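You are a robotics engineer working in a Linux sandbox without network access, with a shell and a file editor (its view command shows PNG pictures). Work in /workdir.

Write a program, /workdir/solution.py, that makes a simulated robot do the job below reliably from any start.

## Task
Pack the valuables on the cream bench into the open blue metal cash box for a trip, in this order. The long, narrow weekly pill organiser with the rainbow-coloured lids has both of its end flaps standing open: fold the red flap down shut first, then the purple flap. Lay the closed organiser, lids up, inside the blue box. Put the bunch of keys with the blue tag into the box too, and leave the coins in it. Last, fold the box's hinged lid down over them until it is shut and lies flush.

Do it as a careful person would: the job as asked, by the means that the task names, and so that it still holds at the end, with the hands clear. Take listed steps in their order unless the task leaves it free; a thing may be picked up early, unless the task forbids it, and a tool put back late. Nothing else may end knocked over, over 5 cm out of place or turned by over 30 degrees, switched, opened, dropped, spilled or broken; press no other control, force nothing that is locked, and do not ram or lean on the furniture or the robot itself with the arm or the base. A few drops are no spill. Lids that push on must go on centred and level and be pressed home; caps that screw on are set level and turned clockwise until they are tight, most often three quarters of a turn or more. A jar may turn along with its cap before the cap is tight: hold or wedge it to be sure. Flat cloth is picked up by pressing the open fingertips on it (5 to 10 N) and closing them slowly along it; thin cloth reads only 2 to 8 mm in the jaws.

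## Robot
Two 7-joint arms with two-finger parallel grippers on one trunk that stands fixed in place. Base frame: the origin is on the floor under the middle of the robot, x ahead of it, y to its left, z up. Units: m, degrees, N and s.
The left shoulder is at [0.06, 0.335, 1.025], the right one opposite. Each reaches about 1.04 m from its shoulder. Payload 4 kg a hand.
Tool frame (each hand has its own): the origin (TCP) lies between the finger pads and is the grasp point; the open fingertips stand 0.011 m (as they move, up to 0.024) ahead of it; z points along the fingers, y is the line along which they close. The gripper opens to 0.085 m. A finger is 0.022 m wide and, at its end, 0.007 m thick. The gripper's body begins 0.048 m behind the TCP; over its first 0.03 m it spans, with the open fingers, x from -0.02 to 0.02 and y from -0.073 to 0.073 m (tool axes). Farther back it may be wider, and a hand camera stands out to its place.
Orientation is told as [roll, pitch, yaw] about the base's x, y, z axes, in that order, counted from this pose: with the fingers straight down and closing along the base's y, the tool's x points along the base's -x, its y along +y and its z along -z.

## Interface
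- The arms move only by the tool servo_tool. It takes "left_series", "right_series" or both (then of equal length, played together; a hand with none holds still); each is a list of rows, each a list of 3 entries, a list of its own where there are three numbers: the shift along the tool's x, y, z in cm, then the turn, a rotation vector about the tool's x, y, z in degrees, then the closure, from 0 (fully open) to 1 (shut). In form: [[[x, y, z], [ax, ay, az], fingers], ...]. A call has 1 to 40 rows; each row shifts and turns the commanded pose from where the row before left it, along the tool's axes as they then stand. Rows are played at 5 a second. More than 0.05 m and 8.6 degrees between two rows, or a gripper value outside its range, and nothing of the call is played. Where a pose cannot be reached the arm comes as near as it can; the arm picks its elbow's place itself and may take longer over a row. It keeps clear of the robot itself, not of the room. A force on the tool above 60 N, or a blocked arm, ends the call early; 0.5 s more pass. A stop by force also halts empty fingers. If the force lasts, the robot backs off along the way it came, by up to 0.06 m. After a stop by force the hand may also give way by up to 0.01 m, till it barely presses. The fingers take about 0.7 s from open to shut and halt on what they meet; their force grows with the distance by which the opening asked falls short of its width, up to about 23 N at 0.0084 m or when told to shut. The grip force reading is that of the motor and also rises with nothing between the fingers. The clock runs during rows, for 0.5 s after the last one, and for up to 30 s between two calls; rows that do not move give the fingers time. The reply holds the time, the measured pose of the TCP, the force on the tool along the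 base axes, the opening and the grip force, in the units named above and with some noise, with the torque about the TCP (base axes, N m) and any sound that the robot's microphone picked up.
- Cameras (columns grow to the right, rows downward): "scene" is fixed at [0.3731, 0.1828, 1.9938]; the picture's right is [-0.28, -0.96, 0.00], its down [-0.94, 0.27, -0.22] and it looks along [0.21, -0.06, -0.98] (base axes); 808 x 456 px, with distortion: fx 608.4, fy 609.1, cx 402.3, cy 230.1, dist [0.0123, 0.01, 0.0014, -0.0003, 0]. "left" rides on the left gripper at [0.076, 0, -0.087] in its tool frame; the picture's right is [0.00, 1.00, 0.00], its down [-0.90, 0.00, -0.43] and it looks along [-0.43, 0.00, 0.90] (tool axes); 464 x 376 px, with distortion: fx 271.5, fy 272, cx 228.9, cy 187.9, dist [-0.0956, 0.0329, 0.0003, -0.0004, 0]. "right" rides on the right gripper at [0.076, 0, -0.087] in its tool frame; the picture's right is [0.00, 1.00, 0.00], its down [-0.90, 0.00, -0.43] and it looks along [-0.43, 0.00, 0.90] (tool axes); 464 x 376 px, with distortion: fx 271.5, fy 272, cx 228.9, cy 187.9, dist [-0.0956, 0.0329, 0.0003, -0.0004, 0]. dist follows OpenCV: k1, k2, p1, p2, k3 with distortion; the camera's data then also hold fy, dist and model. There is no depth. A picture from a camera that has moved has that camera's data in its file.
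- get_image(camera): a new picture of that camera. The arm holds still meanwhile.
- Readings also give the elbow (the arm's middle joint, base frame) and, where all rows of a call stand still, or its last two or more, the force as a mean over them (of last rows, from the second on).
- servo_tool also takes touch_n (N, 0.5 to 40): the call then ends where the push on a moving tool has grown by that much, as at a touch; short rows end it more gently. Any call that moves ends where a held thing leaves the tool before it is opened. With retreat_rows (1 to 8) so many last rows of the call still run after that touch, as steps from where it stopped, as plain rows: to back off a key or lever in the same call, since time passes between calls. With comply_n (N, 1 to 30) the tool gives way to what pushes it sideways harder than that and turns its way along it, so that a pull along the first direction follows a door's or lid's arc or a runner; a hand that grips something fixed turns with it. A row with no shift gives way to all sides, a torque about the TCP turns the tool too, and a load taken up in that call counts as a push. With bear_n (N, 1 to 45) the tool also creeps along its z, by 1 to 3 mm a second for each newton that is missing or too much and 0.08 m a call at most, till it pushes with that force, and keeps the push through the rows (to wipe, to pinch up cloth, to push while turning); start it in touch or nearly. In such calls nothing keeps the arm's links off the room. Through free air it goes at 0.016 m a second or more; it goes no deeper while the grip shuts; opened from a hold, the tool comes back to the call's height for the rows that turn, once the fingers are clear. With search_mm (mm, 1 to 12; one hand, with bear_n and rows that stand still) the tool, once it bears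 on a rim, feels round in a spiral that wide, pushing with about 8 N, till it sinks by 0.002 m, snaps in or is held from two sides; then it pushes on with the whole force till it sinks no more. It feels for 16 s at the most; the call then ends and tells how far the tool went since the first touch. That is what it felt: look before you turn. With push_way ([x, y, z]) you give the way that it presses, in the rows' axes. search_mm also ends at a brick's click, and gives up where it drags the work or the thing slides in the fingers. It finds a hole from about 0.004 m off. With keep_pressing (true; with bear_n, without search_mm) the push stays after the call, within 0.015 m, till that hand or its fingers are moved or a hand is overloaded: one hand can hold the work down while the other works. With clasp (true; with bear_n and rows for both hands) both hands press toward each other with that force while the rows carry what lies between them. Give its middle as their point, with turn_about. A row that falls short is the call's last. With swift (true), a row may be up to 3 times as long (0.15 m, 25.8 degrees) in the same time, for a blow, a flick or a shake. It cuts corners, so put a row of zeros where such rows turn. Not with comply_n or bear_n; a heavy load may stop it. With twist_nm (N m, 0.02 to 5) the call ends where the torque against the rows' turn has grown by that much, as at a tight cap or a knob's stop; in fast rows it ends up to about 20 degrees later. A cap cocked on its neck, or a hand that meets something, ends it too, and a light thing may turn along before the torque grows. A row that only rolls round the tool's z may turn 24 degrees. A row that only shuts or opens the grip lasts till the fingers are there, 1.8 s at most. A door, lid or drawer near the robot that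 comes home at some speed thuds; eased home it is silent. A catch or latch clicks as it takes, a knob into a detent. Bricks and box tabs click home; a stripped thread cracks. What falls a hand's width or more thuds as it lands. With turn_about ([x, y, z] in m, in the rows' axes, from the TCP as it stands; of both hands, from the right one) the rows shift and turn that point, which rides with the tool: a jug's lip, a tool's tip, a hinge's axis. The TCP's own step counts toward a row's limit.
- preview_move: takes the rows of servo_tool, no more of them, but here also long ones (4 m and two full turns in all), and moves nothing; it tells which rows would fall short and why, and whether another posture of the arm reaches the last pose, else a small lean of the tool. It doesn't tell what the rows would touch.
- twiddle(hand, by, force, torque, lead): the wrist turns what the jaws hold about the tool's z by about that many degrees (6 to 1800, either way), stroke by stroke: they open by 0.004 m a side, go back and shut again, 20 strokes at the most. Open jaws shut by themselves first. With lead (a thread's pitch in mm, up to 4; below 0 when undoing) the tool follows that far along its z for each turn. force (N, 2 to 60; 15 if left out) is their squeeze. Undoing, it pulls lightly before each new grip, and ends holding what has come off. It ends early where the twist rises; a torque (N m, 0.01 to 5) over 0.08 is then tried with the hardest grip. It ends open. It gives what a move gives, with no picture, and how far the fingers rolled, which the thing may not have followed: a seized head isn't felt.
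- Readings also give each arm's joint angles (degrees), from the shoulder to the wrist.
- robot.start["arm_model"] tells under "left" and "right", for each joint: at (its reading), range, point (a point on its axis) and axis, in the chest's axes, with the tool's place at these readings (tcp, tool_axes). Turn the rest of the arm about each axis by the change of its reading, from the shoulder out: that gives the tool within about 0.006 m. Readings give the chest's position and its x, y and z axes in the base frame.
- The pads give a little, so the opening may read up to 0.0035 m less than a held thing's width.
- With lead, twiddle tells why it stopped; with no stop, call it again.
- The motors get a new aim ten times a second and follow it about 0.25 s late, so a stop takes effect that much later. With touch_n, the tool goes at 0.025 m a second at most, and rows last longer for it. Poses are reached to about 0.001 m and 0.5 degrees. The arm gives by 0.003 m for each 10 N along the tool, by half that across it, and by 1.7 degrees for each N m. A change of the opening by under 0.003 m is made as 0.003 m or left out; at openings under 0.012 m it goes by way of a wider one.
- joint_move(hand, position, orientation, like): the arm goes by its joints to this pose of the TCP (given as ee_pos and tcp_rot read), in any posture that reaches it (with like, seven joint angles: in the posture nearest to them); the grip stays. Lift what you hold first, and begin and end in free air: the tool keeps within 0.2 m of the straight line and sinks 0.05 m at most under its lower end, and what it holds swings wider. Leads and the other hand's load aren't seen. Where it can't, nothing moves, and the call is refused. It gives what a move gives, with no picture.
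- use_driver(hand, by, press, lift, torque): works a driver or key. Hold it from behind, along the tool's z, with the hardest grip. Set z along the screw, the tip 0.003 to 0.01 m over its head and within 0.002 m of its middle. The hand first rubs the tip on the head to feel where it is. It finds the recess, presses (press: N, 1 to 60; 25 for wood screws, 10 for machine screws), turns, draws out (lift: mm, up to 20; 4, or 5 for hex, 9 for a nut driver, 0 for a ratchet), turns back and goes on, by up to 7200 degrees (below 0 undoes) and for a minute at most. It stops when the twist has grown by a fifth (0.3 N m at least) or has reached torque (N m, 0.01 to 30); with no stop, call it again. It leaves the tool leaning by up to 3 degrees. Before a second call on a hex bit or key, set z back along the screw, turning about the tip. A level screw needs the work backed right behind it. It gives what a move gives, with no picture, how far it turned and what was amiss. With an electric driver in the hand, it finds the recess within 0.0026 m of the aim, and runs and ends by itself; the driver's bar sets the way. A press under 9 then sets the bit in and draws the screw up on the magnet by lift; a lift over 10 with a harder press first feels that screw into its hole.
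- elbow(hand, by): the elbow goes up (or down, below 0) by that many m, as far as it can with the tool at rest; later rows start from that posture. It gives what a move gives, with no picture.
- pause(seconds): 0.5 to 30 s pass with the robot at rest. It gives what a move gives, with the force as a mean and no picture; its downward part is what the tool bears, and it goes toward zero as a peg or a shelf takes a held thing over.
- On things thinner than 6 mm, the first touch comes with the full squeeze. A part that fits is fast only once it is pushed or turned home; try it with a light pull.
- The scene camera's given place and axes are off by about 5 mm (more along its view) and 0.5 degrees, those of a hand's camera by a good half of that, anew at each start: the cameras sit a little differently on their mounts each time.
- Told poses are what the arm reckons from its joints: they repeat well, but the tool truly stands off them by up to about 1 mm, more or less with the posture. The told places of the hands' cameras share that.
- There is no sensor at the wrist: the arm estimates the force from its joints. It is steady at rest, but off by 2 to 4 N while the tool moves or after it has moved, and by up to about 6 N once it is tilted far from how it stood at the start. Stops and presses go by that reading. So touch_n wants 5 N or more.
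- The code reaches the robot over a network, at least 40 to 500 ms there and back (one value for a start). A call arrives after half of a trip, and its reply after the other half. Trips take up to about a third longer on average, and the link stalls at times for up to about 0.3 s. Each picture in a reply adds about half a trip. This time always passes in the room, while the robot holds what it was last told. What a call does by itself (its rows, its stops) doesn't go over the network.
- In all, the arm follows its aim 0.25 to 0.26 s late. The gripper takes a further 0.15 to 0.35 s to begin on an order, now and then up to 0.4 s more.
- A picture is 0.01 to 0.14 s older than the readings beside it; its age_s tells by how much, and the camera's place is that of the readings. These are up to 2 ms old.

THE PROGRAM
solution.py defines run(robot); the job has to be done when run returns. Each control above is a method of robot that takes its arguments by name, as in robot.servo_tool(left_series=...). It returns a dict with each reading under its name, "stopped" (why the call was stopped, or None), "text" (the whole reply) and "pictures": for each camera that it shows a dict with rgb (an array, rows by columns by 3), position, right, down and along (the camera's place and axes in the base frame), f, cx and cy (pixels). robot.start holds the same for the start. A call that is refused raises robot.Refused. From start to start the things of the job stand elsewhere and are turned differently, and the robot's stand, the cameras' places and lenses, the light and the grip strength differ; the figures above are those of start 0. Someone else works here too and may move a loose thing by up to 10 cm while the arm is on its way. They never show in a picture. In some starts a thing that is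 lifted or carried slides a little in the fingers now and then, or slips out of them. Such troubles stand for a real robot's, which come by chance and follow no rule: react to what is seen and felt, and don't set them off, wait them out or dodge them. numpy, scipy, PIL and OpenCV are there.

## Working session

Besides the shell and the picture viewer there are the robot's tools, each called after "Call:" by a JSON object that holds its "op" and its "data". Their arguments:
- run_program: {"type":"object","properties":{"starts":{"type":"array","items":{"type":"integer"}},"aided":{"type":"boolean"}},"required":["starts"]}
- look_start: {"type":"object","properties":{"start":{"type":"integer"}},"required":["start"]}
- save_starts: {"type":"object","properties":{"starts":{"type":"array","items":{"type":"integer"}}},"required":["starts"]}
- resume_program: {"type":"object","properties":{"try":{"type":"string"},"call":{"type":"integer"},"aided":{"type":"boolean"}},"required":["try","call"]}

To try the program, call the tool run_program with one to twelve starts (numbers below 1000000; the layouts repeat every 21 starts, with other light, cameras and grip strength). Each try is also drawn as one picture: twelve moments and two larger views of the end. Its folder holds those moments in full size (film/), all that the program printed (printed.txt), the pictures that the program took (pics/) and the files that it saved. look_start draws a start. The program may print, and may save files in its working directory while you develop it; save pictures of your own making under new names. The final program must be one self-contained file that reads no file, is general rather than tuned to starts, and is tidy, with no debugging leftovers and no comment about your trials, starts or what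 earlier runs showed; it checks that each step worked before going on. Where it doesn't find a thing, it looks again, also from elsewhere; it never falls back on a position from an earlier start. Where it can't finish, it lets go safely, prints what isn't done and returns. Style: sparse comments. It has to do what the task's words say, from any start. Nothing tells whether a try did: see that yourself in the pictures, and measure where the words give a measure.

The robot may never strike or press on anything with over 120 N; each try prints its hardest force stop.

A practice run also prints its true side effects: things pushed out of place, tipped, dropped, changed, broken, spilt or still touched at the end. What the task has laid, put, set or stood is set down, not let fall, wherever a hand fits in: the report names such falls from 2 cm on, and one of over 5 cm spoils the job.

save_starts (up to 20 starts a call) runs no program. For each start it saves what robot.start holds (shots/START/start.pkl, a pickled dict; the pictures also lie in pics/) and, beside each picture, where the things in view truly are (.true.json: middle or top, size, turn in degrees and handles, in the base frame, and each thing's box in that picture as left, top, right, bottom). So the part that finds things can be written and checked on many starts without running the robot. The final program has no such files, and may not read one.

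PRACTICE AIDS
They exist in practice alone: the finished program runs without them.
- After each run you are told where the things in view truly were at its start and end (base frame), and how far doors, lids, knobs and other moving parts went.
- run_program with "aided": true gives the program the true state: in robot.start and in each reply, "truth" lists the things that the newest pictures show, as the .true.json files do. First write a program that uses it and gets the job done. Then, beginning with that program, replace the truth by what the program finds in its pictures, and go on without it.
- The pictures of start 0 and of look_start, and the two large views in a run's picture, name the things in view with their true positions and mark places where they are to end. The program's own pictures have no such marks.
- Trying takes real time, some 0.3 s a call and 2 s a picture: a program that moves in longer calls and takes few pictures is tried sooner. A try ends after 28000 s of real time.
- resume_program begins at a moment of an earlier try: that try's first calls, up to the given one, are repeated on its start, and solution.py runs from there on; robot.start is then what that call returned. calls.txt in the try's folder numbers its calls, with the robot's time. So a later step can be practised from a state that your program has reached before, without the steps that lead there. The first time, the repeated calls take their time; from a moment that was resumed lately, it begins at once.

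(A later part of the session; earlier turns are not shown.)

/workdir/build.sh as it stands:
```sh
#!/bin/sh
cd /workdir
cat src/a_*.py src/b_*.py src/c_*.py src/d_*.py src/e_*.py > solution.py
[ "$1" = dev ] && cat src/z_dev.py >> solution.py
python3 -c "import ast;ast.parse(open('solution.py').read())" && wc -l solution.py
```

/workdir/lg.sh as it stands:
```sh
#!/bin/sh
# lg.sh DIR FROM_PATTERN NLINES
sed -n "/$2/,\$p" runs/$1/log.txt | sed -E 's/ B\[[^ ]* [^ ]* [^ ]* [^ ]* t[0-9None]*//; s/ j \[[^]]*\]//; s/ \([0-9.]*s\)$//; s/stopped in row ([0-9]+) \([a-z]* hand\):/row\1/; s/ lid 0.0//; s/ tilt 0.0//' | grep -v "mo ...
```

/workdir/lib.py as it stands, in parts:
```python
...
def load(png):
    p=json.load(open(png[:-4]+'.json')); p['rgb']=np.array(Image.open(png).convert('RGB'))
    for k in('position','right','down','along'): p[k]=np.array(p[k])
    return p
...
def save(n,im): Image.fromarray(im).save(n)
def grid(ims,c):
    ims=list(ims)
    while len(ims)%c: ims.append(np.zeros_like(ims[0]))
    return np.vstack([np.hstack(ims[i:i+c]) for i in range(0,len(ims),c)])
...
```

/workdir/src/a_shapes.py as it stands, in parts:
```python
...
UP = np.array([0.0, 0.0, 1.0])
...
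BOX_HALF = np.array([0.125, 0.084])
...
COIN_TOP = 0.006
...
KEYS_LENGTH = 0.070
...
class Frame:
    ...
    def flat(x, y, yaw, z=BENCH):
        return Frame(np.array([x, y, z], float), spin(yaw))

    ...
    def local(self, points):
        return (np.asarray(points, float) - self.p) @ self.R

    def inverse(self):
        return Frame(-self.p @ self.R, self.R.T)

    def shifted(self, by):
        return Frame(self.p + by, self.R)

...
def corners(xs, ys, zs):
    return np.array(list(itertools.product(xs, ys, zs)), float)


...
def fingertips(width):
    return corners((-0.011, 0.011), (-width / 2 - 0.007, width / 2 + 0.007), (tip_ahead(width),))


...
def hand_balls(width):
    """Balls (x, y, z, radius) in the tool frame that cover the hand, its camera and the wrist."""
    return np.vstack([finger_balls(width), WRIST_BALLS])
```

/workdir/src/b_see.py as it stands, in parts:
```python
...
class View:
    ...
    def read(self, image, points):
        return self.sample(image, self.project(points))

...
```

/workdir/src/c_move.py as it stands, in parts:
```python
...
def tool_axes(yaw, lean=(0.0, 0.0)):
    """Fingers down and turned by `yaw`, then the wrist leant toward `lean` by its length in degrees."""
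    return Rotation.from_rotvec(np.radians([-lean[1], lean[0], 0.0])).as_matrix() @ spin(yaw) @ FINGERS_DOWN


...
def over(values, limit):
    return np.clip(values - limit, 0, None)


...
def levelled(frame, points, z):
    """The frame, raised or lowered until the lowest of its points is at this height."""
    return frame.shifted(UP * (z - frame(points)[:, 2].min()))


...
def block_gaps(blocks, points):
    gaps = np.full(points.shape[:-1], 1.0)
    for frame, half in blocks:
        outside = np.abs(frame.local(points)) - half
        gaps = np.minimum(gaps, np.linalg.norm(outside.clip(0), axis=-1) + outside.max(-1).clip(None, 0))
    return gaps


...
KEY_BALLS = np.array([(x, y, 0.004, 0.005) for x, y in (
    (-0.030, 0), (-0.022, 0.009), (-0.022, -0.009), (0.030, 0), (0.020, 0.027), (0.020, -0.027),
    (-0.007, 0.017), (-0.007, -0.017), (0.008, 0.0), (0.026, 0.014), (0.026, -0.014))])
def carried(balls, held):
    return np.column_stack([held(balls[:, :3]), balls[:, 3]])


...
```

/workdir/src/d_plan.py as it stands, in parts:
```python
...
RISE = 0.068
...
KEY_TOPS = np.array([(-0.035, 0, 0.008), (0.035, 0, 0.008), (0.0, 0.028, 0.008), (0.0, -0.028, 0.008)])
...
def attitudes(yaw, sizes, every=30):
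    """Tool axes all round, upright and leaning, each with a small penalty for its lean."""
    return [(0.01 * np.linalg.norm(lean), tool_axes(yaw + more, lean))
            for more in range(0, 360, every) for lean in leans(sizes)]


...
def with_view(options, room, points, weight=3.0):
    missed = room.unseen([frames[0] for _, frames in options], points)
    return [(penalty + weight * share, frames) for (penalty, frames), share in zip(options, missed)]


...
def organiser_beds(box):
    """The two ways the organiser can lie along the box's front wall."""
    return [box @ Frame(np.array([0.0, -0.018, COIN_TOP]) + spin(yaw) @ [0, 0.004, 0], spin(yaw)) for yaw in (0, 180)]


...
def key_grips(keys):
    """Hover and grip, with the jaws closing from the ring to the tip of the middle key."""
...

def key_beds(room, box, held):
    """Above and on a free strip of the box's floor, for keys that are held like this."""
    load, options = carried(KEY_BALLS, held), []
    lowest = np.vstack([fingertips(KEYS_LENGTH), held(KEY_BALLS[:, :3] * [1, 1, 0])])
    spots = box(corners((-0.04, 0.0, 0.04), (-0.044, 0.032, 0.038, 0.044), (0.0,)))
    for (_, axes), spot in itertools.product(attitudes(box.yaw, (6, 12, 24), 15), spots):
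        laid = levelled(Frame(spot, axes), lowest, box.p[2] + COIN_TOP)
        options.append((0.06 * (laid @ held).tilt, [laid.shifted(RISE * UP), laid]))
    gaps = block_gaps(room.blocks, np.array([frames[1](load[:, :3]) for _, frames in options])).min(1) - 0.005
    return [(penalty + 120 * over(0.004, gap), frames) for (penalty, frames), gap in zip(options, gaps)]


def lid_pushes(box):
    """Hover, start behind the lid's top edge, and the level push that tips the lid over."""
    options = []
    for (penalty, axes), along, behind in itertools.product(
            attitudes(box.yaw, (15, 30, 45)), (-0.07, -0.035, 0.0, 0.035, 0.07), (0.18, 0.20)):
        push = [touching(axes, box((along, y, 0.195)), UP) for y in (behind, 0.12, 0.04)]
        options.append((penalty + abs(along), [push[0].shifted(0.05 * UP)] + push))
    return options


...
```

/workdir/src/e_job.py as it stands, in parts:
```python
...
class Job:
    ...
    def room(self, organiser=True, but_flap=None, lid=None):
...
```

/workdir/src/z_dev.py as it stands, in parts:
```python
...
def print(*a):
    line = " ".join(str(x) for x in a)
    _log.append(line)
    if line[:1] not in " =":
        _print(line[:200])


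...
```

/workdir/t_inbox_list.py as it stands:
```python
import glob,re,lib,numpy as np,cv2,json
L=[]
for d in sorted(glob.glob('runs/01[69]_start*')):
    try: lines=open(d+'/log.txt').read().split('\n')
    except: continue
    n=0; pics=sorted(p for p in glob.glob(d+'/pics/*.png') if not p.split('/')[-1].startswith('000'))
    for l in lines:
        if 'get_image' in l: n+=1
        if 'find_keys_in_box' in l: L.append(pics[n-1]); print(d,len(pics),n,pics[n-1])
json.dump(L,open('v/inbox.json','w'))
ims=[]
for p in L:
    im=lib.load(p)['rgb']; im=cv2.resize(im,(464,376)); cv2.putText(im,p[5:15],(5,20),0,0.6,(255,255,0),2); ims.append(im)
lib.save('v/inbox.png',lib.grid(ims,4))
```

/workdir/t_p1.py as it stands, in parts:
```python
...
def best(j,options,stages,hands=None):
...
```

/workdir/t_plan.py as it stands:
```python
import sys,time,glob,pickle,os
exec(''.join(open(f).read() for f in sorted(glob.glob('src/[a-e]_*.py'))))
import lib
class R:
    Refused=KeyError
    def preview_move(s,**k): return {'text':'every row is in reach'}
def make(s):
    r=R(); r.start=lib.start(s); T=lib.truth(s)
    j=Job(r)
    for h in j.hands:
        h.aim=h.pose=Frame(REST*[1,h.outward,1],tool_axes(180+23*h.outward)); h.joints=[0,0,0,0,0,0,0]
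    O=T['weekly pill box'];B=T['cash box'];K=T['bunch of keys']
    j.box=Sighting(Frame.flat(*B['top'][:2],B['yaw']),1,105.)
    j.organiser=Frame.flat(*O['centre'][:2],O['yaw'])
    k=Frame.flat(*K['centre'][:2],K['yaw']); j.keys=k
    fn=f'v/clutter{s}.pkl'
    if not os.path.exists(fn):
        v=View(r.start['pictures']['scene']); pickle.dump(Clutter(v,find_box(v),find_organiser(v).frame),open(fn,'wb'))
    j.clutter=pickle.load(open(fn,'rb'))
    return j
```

```bash
cd /workdir; ./lg.sh 020_start9 "== pack_keys" 75 190 | grep -v "fit_org\|flap_angle"; for s in 10 11 12 13 14; do echo == $s; grep -A7 "find_keys:" runs/020_start$s/log.txt | grep "tn8\| n1 tn-\|find_keys" | sed -E 's/ j \[[^]]*\]//' | cut -c1-110;  grep -B8 "find_keys_in_box" runs/020_start$s/log.txt | grep "tn5\|in_box\| n1 " | sed -E 's/ j \[[^]]*\]//' | cut -c1-140; done
```

```text
== pack_keys
  [56] t106 l n21 tn- [0.328, 0.45, 1.1] F [-0.9, -0.3, -2.1] w 0.0847  
  [57] get_image scene  O[0.617, -0.087, 0.827] 122.0 t0 K[0.6, -0.484, 0.813] -13.0 t0 cas105.0
    search_keys: ['[0.603, -0.483, 0.81] yaw -15.0 ERR [2.5, 1.5] -2.0']
    choose: right [0.57, -0.519, 0.954] yaw -120 lean [-11.0, -11.0] d0.562 bend 62-62 wind 253/253
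  [59] t113 r n11 tn- [0.57, -0.521, 0.955] F [-0.6, -0.3, -0.5] w 0.0852  
  [60] get_image right  O[0.617, -0.087, 0.827] 122.0 t0 K[0.6, -0.484, 0.813] -13.0 t0 cas105.0
    find_keys: q0.85 [0.601, -0.485, 0.81] yaw -12.0 ERR [0.5, -0.5] 1.0
    choose: right [0.601, -0.485, 0.822] yaw -102 lean [-0.0, -0.0] d0.590 bend 59-69 wind 255/252
  [62] t118 r n6 tn- [0.6, -0.488, 0.899] F [0.1, -0.4, 1.0] w 0.0852  
  [63] get_image right  O[0.617, -0.087, 0.827] 122.0 t0 K[0.6, -0.484, 0.813] -13.0 t0 cas105.0
    find_keys: q0.79 [0.601, -0.484, 0.81] yaw -8.0 ERR [0.5, 0.5] 5.0
  [64] t125 r n17 tn8 [0.601, -0.486, 0.824] F [-0.7, 0.1, 0.6] w 0.0852  
  [65] t128 r n1 tn- [0.602, -0.487, 0.834] F [-3.1, 0.4, 5.6] w 0.0 row1 the held thing left the tool 
While putting the keys into the box: the fingers did not close on it.
== let_go
  [66] t128 r n1 tn- [0.602, -0.487, 0.834] F [-3.2, 0.4, 5.8] w 0.0  
  [67] t130 r n1 tn- [0.602, -0.487, 0.833] F [-1.0, -0.4, -0.1] w 0.0852  
  [68] t132 r n5 tn- [0.601, -0.483, 0.895] F [-0.2, 0.7, -0.3] w 0.0847  
  [69] t135 r n13 tn- [0.328, -0.448, 1.095] F [-0.3, 0.0, 0.0] w 0.0847  
  [70] get_image scene  O[0.617, -0.087, 0.827] 122.0 t0 K[0.617, -0.556, 0.813] -14.0 t0 cas105.0
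    find_box: q1.00 lid 105.0 [0.633, -0.075, 0.81] yaw -58.3 ERR [1.8, -0.1] -0.3
    choose: right [0.585, -0.11, 1.144] yaw -120 lean [-11.0, -11.0] d0.650 bend 85-85 wind 206/206
  [72] t142 r n16 tn- [0.586, -0.109, 1.141] F [-1.8, 0.1, -1.3] w 0.0847  
  [73] get_image right  O[0.617, -0.087, 0.827] 122.0 t0 K[0.617, -0.556, 0.813] -14.0 t0 cas105.0
    choose: right [0.589, -0.118, 1.014] yaw -120 lean [-11.0, -11.0] d0.576 bend 63-63 wind 203/203
  [75] t145 r n6 tn- [0.59, -0.118, 1.012] F [0.0, 0.0, -0.3] w 0.0852  
  [76] get_image right  O[0.617, -0.087, 0.827] 122.0 t0 K[0.617, -0.556, 0.813] -14.0 t0 cas105.0
    survey: box q0.97 lid 105.9 [0.632, -0.076, 0.81] yaw -58.3 ERR [0.5, -1.5] -0.3 scene_error [4.8 8.4 0. ]
== pack_keys
  [77] t151 r n16 tn- [0.328, -0.448, 1.096] F [-0.4, 0.4, 0.6] w 0.0847  
  [78] get_image scene  O[0.617, -0.087, 0.827] 122.0 t0 K[0.617, -0.556, 0.813] -14.0 t0 cas105.0
    search_keys: ['[0.618, -0.555, 0.81] yaw -15.0 ERR [0.5, 1.0] -1.0']
    choose: right [0.585, -0.591, 0.954] yaw -120 lean [-11.0, -11.0] d0.608 bend 69-69 wind 261/261
  [80] t158 r n12 tn- [0.585, -0.591, 0.953] F [-0.2, 0.5, -0.2] w 0.0847  
  [81] get_image right  O[0.617, -0.087, 0.827] 122.0 t0 K[0.617, -0.556, 0.813] -14.0 t0 cas105.0
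    find_keys: q0.87 [0.617, -0.558, 0.81] yaw -12.0 ERR [-0.5, -2.0] 2.0
    choose: right [0.617, -0.558, 0.822] yaw -102 lean [-0.0, -0.0] d0.626 bend 64-73 wind 264/262
  [83] t163 r n6 tn- [0.616, -0.558, 0.896] F [0.0, -0.6, 0.9] w 0.0852  
  [84] get_image right  O[0.617, -0.087, 0.827] 122.0 t0 K[0.617, -0.556, 0.813] -14.0 t0 cas105.0
    find_keys: q0.81 [0.618, -0.555, 0.81] yaw -10.0 ERR [0.5, 1.0] 4.0
  [85] t170 r n16 tn8 [0.618, -0.555, 0.821] F [0.1, -0.2, 1.6] w 0.0852  
  [86] t171 r n1 tn- [0.618, -0.555, 0.827] F [-1.7, 1.1, 9.8] w 0.0701  
  [87] t172 r n3 tn- [0.618, -0.555, 0.846] F [-1.3, 0.4, -1.4] w 0.0701  
    choose: right [0.664, -0.057, 0.848] yaw 17 lean [-17.0, 17.0] d0.656 bend 73-80 wind 323/317
  [89] t182 r n35 tn- [0.666, -0.056, 0.914] F [-0.3, 0.6, -0.2] w 0.0701  
  [90] get_image scene  O[0.617, -0.087, 0.827] 122.0 t0 K[0.67, -0.06, 0.902] 100.0 t25 cas105.0
    box_has_moved: False
  [91] t186 r n21 tn5 [0.666, -0.058, 0.86] F [-0.4, -0.3, -0.1] w 0.0701 row16 TOUCH 
  [92] t187 r n1 tn- [0.666, -0.058, 0.86] F [-0.4, -0.5, 0.2] w 0.0847  
  [93] t188 r n4 tn- [0.664, -0.056, 0.915] F [-0.9, -0.2, -0.4] w 0.0847  
    choose: right [0.674, -0.1, 0.968] yaw -30 lean [-0.0, -15.0] d0.677 bend 80-80 wind 306/306
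  [95] t192 r n12 tn- [0.673, -0.1, 0.968] F [0.2, 0.0, -0.5] w 0.0847  
  [96] get_image right  O[0.618, -0.086, 0.827] 122.0 t0 K[0.669, -0.066, 0.818] 106.0 t5 cas105.0
    find_keys_in_box: q0.80 [0.662, -0.064, 0.816] yaw 90.0 ERR [-7.5, 1.5] -16.0
== shut_lid
    choose: right [0.656, -0.058, 1.03] yaw 2 lean [-45.0, 0.0] d0.685 bend 52-61 wind 307/275
  [98] t201 r n21 tn- [0.791, 0.027, 1.081] F [-1.0, -0.4, -1.2] w 0.0  
  [99] get_image scene  O[0.618, -0.086, 0.827] 122.0 t0 K[0.669, -0.066, 0.818] 106.0 t5 cas105.0
    box_has_moved: False
  [100] t204 r n10 tn9 [0.792, 0.027, 1.03] F [-1.2, -0.8, -1.0] w 0.0  
  [101] t211 r n32 tn25 [0.655, -0.055, 1.029] F [-0.6, -0.4, -1.9] w 0.0  click
    choose: right [0.593, -0.102, 0.932] yaw 2 lean [-0.0, -0.0] d0.639 bend 76-81 wind 323/322
  [103] t214 r n7 tn- [0.596, -0.095, 0.966] F [-0.3, -0.4, 0.1] w 0.0  
  [104] t216 r n9 tn12 [0.592, -0.1, 0.93] F [-0.5, -0.8, 0.5] w 0.0  
  [105] t217 r n1 tn- [0.592, -0.1, 0.926] F [-0.7, -0.3, -0.2] w 0.0  
  [106] t217 r n1 tn- [0.592, -0.099, 0.922] F [-0.4, -0.5, -0.1] w 0.0  
== 10
    find_keys: q0.77 lid 0.0 [0.569, -0.227, 0.81] yaw -8.0 tilt 0.0 ERR [2.0, 2.0] -2.0 (2.8s)
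    find_keys: q0.76 lid 0.0 [0.567, -0.226, 0.81] yaw -2.0 tilt 0.0 ERR [0.0, 3.0] 4.0 (2.7s)
  [62] t128 r n17 tn8 [0.566, -0.225, 0.822] F [1.1, -0.7, 0.9] w 0.0851  
  [63] t130 r n1 tn- [0.566, -0.225, 0.827] F [-0.6, 0.1, 7.5] w 0.0701  
  [68] t142 r n21 tn5 [0.71, -0.048, 0.844] F [0.8, 0.7, 1.2] w 0.0701 stopped in row 17 (right hand): TOUCH 
  [69] t144 r n1 tn- [0.711, -0.048, 0.844] F [0.3, -0.5, 1.3] w 0.0851  
    find_keys_in_box: q0.73 lid 0.0 [0.704, -0.046, 0.816] yaw 140.0 tilt 0.0 ERR [-11.2, -0.9] 37.0 (2.0s)
== 11
    find_keys: q0.80 lid 0.0 [0.607, -0.577, 0.81] yaw 88.0 tilt 0.0 ERR [1.5, 1.0] -1.0 (2.5s)
    find_keys: q0.76 lid 0.0 [0.607, -0.579, 0.81] yaw 90.0 tilt 0.0 ERR [1.5, -1.0] 1.0 (2.6s)
  [57] t119 r n16 tn8 [0.607, -0.578, 0.823] F [0.5, 0.2, -0.1] w 0.0851  
  [58] t121 r n1 tn- [0.608, -0.579, 0.826] F [0.3, 0.2, 3.6] w 0.07  
  [63] t136 r n21 tn5 [0.68, -0.068, 0.834] F [-0.4, -0.5, -0.9] w 0.07 stopped in row 21 (right hand): TOUCH 
  [64] t137 r n1 tn- [0.68, -0.068, 0.834] F [0.0, -0.2, -0.5] w 0.0848  
    find_keys_in_box: q0.77 lid 0.0 [0.681, -0.068, 0.816] yaw -40.0 tilt 0.0 ERR [-0.2, -1.8] -6.0 (1.9s)
== 12
    find_keys: q0.83 lid 0.0 [0.658, -0.428, 0.81] yaw -150.0 tilt 0.0 ERR [2.0, -0.5] 2.0 (2.6s)
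    find_keys: q0.86 lid 0.0 [0.657, -0.424, 0.81] yaw -152.0 tilt 0.0 ERR [1.0, 2.5] 0.0 (2.5s)
  [62] t137 r n16 tn8 [0.657, -0.424, 0.823] F [0.8, -1.0, -0.4] w 0.0853  
  [63] t139 r n1 tn- [0.658, -0.424, 0.826] F [-1.0, -1.9, 4.4] w 0.07  
  [68] t152 r n21 tn5 [0.701, -0.115, 0.846] F [0.1, -0.6, -1.5] w 0.07 stopped in row 16 (right hand): TOUCH 
  [69] t153 r n1 tn- [0.701, -0.115, 0.846] F [0.4, -0.4, -1.0] w 0.0853  
    find_keys_in_box: q0.71 lid 0.0 [0.711, -0.121, 0.816] yaw -70.0 tilt 0.0 ERR [8.7, -3.6] 36.0 (2.0s)
== 13
    find_keys: q0.76 lid 0.0 [0.656, -0.422, 0.81] yaw 42.0 tilt 0.0 ERR [0.0, -0.0] 1.0 (2.7s)
    find_keys: q0.75 lid 0.0 [0.658, -0.421, 0.81] yaw 42.0 tilt 0.0 ERR [2.0, 1.0] 1.0 (2.8s)
  [59] t119 r n16 tn8 [0.657, -0.421, 0.822] F [0.6, 2.2, 1.7] w 0.0851  
  [60] t121 r n1 tn- [0.658, -0.421, 0.826] F [-0.6, 1.4, 6.9] w 0.0699  
  [66] t140 r n21 tn5 [0.667, -0.069, 0.84] F [-1.1, -0.4, 1.0] w 0.0699 stopped in row 18 (right hand): TOUCH 
  [67] t141 r n1 tn- [0.666, -0.069, 0.84] F [-0.7, 0.2, 1.8] w 0.0847  
    find_keys_in_box: q0.73 lid 0.0 [0.669, -0.073, 0.816] yaw -100.0 tilt 0.0 ERR [-0.8, -3.2] -2.0 (1.9s)
== 14
    find_keys: q0.82 lid 0.0 [0.671, -0.536, 0.81] yaw 106.0 tilt 0.0 ERR [-1.0, -0.5] -1.0 (3.2s)
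    find_keys: q0.77 lid 0.0 [0.673, -0.536, 0.81] yaw 106.0 tilt 0.0 ERR [1.0, -0.5] -1.0 (3.2s)
  [61] t134 r n16 tn8 [0.673, -0.537, 0.823] F [0.7, -0.9, 1.4] w 0.0851  
  [62] t135 r n1 tn- [0.673, -0.537, 0.826] F [0.8, -2.0, 3.4] w 0.0699  
  [67] t153 r n21 tn5 [0.661, -0.154, 0.832] F [1.6, -1.2, 0.1] w 0.0697 stopped in row 20 (right hand): TOUCH 
  [68] t154 r n1 tn- [0.661, -0.155, 0.832] F [1.6, -1.1, 0.1] w 0.0851  
    find_keys_in_box: q0.78 lid 0.0 [0.662, -0.158, 0.816] yaw -100.0 tilt 0.0 ERR [-0.2, -2.6] -6.0 (2.0s)
```

```bash
cd /workdir && for s in 9 10 11 12 13 14; do echo == $s; grep -B6 "tn5" runs/020_start$s/log.txt | grep "choose\|tn5\|get_image" | tail -3 | sed -E 's/ j \[[^]]*\]//' | cut -c1-200; done; ls runs/020_start9/film; cat > t_kb.py <<'E'
exec(open('t_plan.py').read())
j=make(9); j.standing=set(); j.organiser=Frame.flat(0.617,-0.087,122,0.816); room=j.room()
keys=Frame.flat(0.618,-0.555,-10); grip=Frame(np.array([0.618,-0.555,0.822]),tool_axes(-102)); 
for dz in (0.848,0.86):
  tool=Frame(np.array([0.666,-0.058,dz]),tool_axes(17,(-17,17)))
  for name,b in (('hand',hand_balls(0.07)),('keys',carried(KEY_BALLS,grip.inverse()@Frame.flat(0.617,-0.556,-14)))):
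    P=tool(b[:,:3])
    for i,bl in enumerate(room.blocks):
        g=block_gaps([bl],P)-b[:,3]; k=np.argmin(g); print(dz,name,i,round(g[k]*1000),b[k].round(3),j.box.frame.local(P[k]).round(3))
E
python3 t_kb.py
```

```text
== 9
    choose: right [0.664, -0.057, 0.848] yaw 17 lean [-17.0, 17.0] d0.656 bend 73-80 wind 323/317 (0.9s)
  [90] get_image scene  O[0.617, -0.087, 0.827] 122.0 t0 K[0.67, -0.06, 0.902] 100.0 t25 B[0.631, -0.075, 0.836] -58.0 t0 cas105.0
  [91] t186 r n21 tn5 [0.666, -0.058, 0.86] F [-0.4, -0.3, -0.1] w 0.0701 stopped in row 16 (right hand): TOUCH 
== 10
    choose: right [0.712, -0.049, 0.834] yaw 1 lean [-12.0, 0.0] d0.678 bend 64-72 wind 322/319 (1.0s)
  [67] get_image scene  O[0.646, -0.051, 0.827] 92.0 t0 K[0.718, -0.048, 0.89] 88.0 t12 B[0.667, -0.05, 0.836] -89.0 t0 cas105.0
  [68] t142 r n21 tn5 [0.71, -0.048, 0.844] F [0.8, 0.7, 1.2] w 0.0701 stopped in row 17 (right hand): TOUCH 
== 11
    choose: right [0.68, -0.068, 0.836] yaw 59 lean [-0.0, -6.0] d0.688 bend 72-81 wind 29/28 (0.9s)
  [62] get_image scene  O[0.609, -0.082, 0.827] 134.0 t0 K[0.682, -0.064, 0.893] -32.0 t6 B[0.624, -0.067, 0.836] -46.0 t0 cas105.0
  [63] t136 r n21 tn5 [0.68, -0.068, 0.834] F [-0.4, -0.5, -0.9] w 0.07 stopped in row 21 (right hand): TOUCH 
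== 12
    choose: right [0.701, -0.117, 0.834] yaw -5 lean [-6.0, 0.0] d0.672 bend 67-76 wind 323/320 (1.0s)
  [67] get_image scene  O[0.644, -0.11, 0.827] -95.0 t0 K[0.704, -0.116, 0.891] -95.0 t6 B[0.654, -0.113, 0.836] -95.0 t0 cas105.0
  [68] t152 r n21 tn5 [0.701, -0.115, 0.846] F [0.1, -0.6, -1.5] w 0.07 stopped in row 16 (right hand): TOUCH 
== 13
    choose: right [0.669, -0.069, 0.834] yaw -8 lean [-6.0, 0.0] d0.661 bend 66-74 wind 313/311 (1.7s)
  [65] get_image scene  O[0.609, -0.06, 0.827] 82.0 t0 K[0.669, -0.068, 0.888] -99.0 t6 B[0.631, -0.064, 0.836] -98.0 t0 cas105.0
  [66] t140 r n21 tn5 [0.667, -0.069, 0.84] F [-1.1, -0.4, 1.0] w 0.0699 stopped in row 18 (right hand): TOUCH 
== 14
    choose: right [0.662, -0.155, 0.834] yaw -9 lean [-6.0, 0.0] d0.625 bend 60-68 wind 316/313 (1.7s)
  [66] get_image scene  O[0.593, -0.119, 0.827] 95.0 t0 K[0.662, -0.154, 0.888] -94.0 t6 B[0.614, -0.118, 0.836] -84.0 t0 cas105.0
  [67] t153 r n21 tn5 [0.661, -0.154, 0.832] F [1.6, -1.2, 0.1] w 0.0697 stopped in row 20 (right hand): TOUCH 
00_0s.png
01_16s.png
02_38s.png
03_61s.png
04_80s.png
05_96s.png
06_125s.png
07_143s.png
08_161s.png
09_182s.png
10_213s.png
11_228s.png
0.848 hand 0 42 [ 0.083  0.    -0.098  0.024] [-0.053 -0.05   0.112]
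0.848 hand 1 15 [ 0.     0.053 -0.038  0.016] [-0.058  0.05   0.053]
0.848 hand 2 42 [ 0.     0.054 -0.068  0.016] [-0.071  0.047  0.08 ]
0.848 hand 3 71 [-0.005 -0.042  0.003  0.007] [0.044 0.032 0.051]
0.848 hand 4 16 [-0.04  0.   -0.09  0.02] [-0.023  0.069  0.128]
0.848 hand 5 11 [ 0.005 -0.039  0.011  0.006] [0.042 0.024 0.041]
0.848 keys 0 97 [0.025 0.02  0.008 0.005] [-0.016  0.021  0.019]
0.848 keys 1 4 [-0.029  0.018  0.008  0.005] [-0.003  0.072  0.03 ]
0.848 keys 2 99 [-0.002  0.029  0.008  0.005] [-0.018  0.05   0.021]
0.848 keys 3 82 [-0.    -0.031  0.008  0.005] [0.035 0.031 0.042]
0.848 keys 4 23 [-0.029  0.018  0.008  0.005] [-0.003  0.072  0.03 ]
0.848 keys 5 6 [0.025 0.02  0.008 0.005] [-0.016  0.021  0.019]
0.86 hand 0 53 [ 0.083  0.    -0.098  0.024] [-0.053 -0.05   0.124]
0.86 hand 1 17 [ 0.     0.053 -0.038  0.016] [-0.058  0.05   0.065]
0.86 hand 2 47 [ 0.     0.053 -0.052  0.016] [-0.064  0.049  0.079]
0.86 hand 3 72 [-0.005 -0.042  0.003  0.007] [0.044 0.032 0.063]
0.86 hand 4 19 [-0.04  0.   -0.09  0.02] [-0.023  0.069  0.14 ]
0.86 hand 5 20 [ 0.005 -0.039  0.011  0.006] [0.042 0.024 0.053]
0.86 keys 0 97 [0.025 0.02  0.008 0.005] [-0.016  0.021  0.031]
0.86 keys 1 4 [-0.029  0.018  0.008  0.005] [-0.003  0.072  0.042]
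0.86 keys 2 99 [-0.002  0.029  0.008  0.005] [-0.018  0.05   0.033]
0.86 keys 3 82 [-0.    -0.031  0.008  0.005] [0.035 0.031 0.054]
0.86 keys 4 14 [-0.029  0.018  0.008  0.005] [-0.003  0.072  0.042]
0.86 keys 5 6 [0.025 0.02  0.008 0.005] [-0.016  0.021  0.031]
```

```bash
cd /workdir && sed -i "s#runs/01\[69\]_start\*#runs/020_start*#" t_inbox_list.py && python3 t_inbox_list.py >/dev/null && python3 - <<'E'
import json,lib,numpy as np,cv2,re
ims=[]
for p in json.load(open('v/inbox.json')):
    c=lib.load(p); log=open(p.split('/pics')[0]+'/log.txt').read()
    m=list(re.finditer(r'B\[([^\]]*)\] (\S+)',log))[-2]; B=eval(m.group(1))
    im=lib.local(c,B,float(m.group(2)),0.818,0.11,0.095,0.0004,0); cv2.putText(im,p[5:16],(5,20),0,0.6,(255,255,0),2)
    for y in (0.081,0.0,): cv2.line(im,(0,int((0.095-y)/0.0004)),(550,int((0.095-y)/0.0004)),(255,0,255),1)
    ims.append(im)
lib.save('v/inbox.png',lib.grid(ims,3))
E
```

```text
(no output)
```

View /workdir/v/inbox.png

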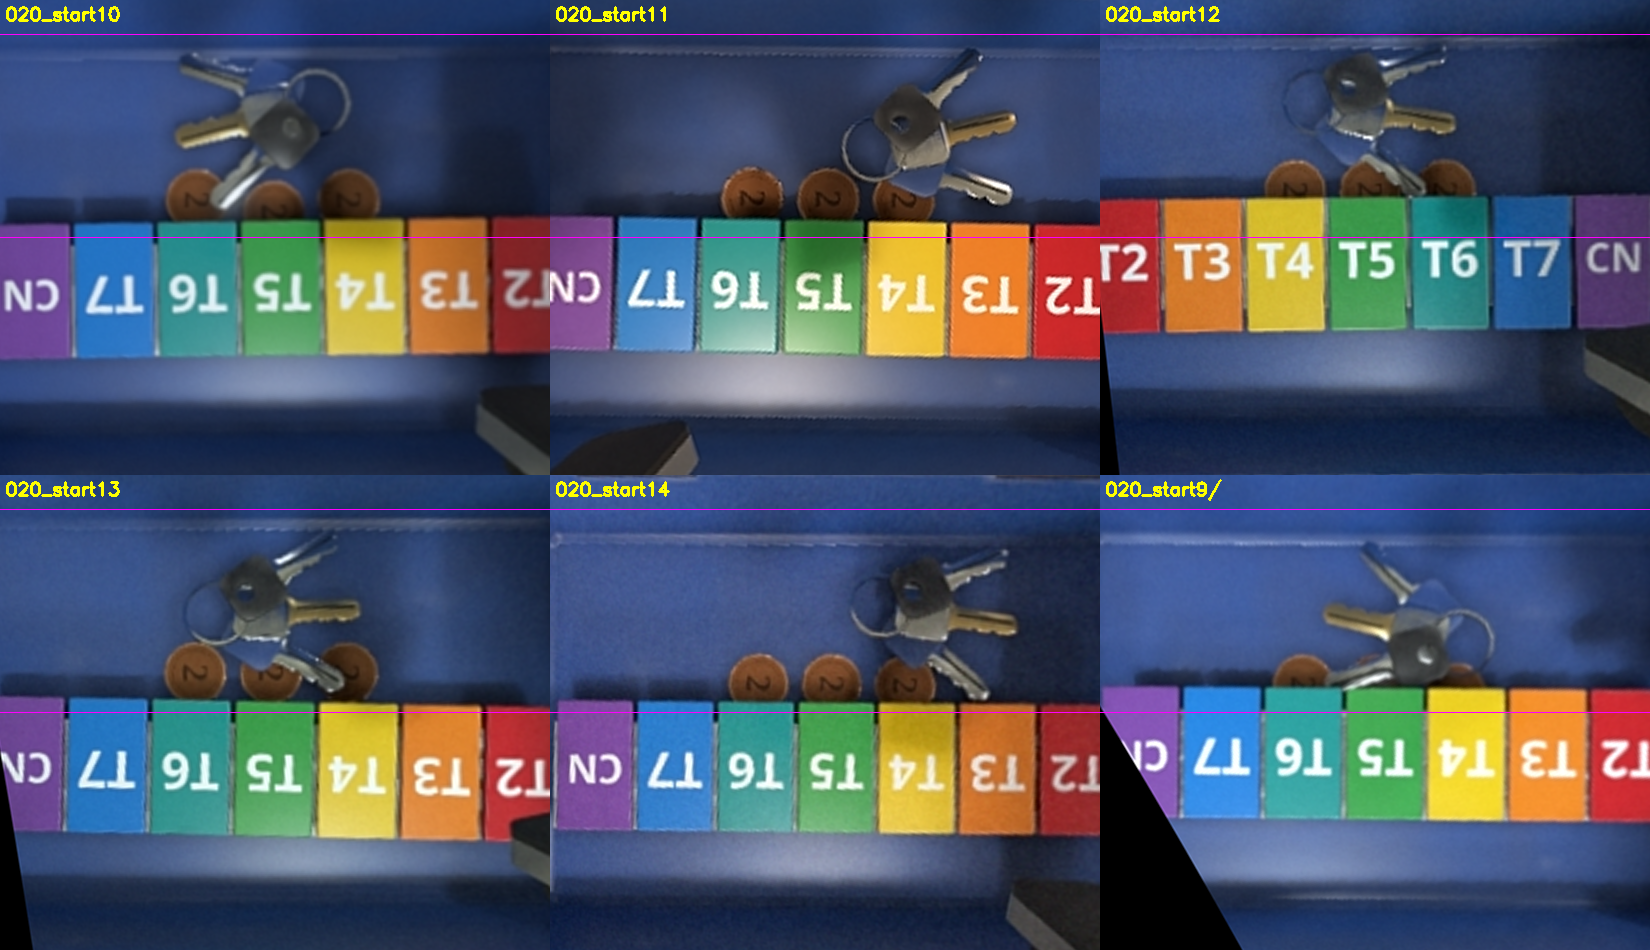

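```bash
cd /workdir && python3 - <<'E'
f='src/d_plan.py'
s=open(f).read(); a=s.index('def key_beds'); b=s.index('def lid_pushes')
s=s[:a]+'''def key_beds(room, box, held):
    """Above and on a free strip of the box's floor, for keys that are held like this."""
    options, lowest = [], np.vstack([fingertips(KEYS_LENGTH), held(KEY_BALLS[:, :3] * [1, 1, 0])])
    spots = box(corners((-0.04, 0.0, 0.04), (-0.041, 0.036, 0.039, 0.042), (0.0,)))
    for (penalty, axes), spot in itertools.product(attitudes(box.yaw, (6, 12, 24), 15), spots):
        laid = levelled(Frame(spot - axes @ held.p, axes), lowest, box.p[2] + COIN_TOP)
        options.append((penalty + 150 * (laid(held.p)[2] - box.p[2] - COIN_TOP), [laid.shifted(RISE * UP), laid]))
    points = np.array([(frames[1] @ held)(KEY_BALLS[:, :3]) for _, frames in options])
    to_fillet = (BOX_HALF - 0.009 - np.abs(box.local(points)[..., :2])).min(-1)
    gaps = np.minimum(block_gaps(room.blocks, points), to_fillet).min(1) - 0.005
    return [(penalty + 200 * over(0.004, gap), frames) for (penalty, frames), gap in zip(options, gaps)]


'''+s[b:]
open(f,'w').write(s)
E
cat > t_p4.py <<'E'
exec(open('t_p1.py').read().split('for s in range')[0])
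for s in range(21):
    j=make(s); line='%2d'%s; j.standing=set()
    j.organiser=organiser_beds(j.box.frame)[0]; room=j.room()
    o=with_view(key_grips(j.keys), room, j.keys(KEY_TOPS), 1.0)
    c,t,f=best(j,o,[(room, hand_balls(.085), 0.012)] * 2); held=f[1].inverse()@j.keys; h=j.hands[t[0]=='r']; line+=' |grip '+t
    c,t,f2=best(j,key_beds(room,j.box.frame,held),[(room, hand_balls(0.085), 0.012)] * 2,[h])
    k=j.box.frame.inverse()@f2[1]@held
    print(line,'|bed',t,k.p.round(3),'yaw %.0f tilt %.0f'%(k.yaw,k.tilt))
E
python3 t_p4.py
```

```text
 0 |grip r 0.0 L 0 g52 |bed r 1.5 L12 g10 [-0.04   0.042  0.012] yaw 0 tilt 12
 1 |grip r 0.0 L 0 g89 |bed r 1.5 L 6 g11 [0.    0.042 0.012] yaw 180 tilt 6
 2 |grip r 0.0 L 0 g130 |bed r 1.5 L12 g19 [-0.     0.042  0.013] yaw -0 tilt 12
 3 |grip r 0.0 L 0 g131 |bed r 1.6 L12 g10 [0.04  0.042 0.012] yaw 180 tilt 12
 4 |grip r 1.3 L 0 g287 |bed r 1.5 L 6 g11 [-0.     0.042  0.012] yaw -0 tilt 6
 5 |grip r 0.0 L 0 g16 |bed r 1.4 L12 g19 [-0.     0.042  0.012] yaw -180 tilt 12
 6 |grip r 0.0 L 0 g272 |bed r 2.3 L24 g11 [-0.04   0.042  0.019] yaw -179 tilt 24
 7 |grip r 0.0 L 0 g135 |bed r 1.5 L 6 g11 [-0.04   0.042  0.012] yaw -180 tilt 6
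 8 |grip r 0.4 L 0 g103 |bed r 1.5 L 6 g11 [0.04  0.042 0.012] yaw -0 tilt 6
 9 |grip r 0.0 L 0 g206 |bed r 2.2 L 0 g 5 [0.04  0.036 0.01 ] yaw 15 tilt 0
10 |grip r 0.0 L 0 g33 |bed r 1.4 L12 g19 [0.    0.042 0.012] yaw -0 tilt 12
11 |grip r 0.0 L 0 g289 |bed r 1.9 L 0 g 5 [0.04  0.036 0.01 ] yaw 15 tilt 0
12 |grip r 0.0 L 0 g107 |bed r 1.4 L 6 g11 [-0.     0.042  0.012] yaw 0 tilt 6
13 |grip r 0.0 L 0 g164 |bed r 1.5 L 6 g11 [-0.     0.042  0.012] yaw 0 tilt 6
14 |grip r 0.0 L 0 g221 |bed r 1.5 L 6 g11 [0.    0.042 0.012] yaw -0 tilt 6
15 |grip r 0.0 L 0 g62 |bed r 1.6 L 6 g11 [-0.     0.042  0.012] yaw 0 tilt 6
16 |grip r 0.8 L 0 g198 |bed r 1.4 L12 g19 [0.    0.042 0.012] yaw 0 tilt 12
17 |grip r 1.1 L 0 g62 |bed r 1.5 L 6 g11 [-0.04   0.042  0.012] yaw -180 tilt 6
18 |grip r 0.6 L 0 g 9 |bed r 1.8 L 6 g10 [0.04  0.042 0.012] yaw 177 tilt 6
19 |grip r 0.9 L 0 g139 |bed r 1.6 L 0 g 5 [-0.     0.036  0.01 ] yaw 165 tilt 0
20 |grip r 0.0 L 0 g333 |bed r 1.4 L 6 g11 [-0.     0.042  0.012] yaw -0 tilt 6
```

```bash
cd /workdir && ./build.sh dev && cat > sm.sh <<'E'
#!/bin/sh
# sm.sh RUN : setbacks and last truth per start
for d in runs/$1_start*; do echo "$d: $(grep -c '^While' $d/log.txt) setbacks; $(grep find_keys_in_box $d/log.txt | tail -1 | cut -c5-32); $(grep get_image $d/log.txt | tail -1 | sed -E 's/.*scene  //')"; grep '^While' $d/log.txt | cut -c1-150; done
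E
chmod +x sm.sh
```

```text
1467 solution.py
```

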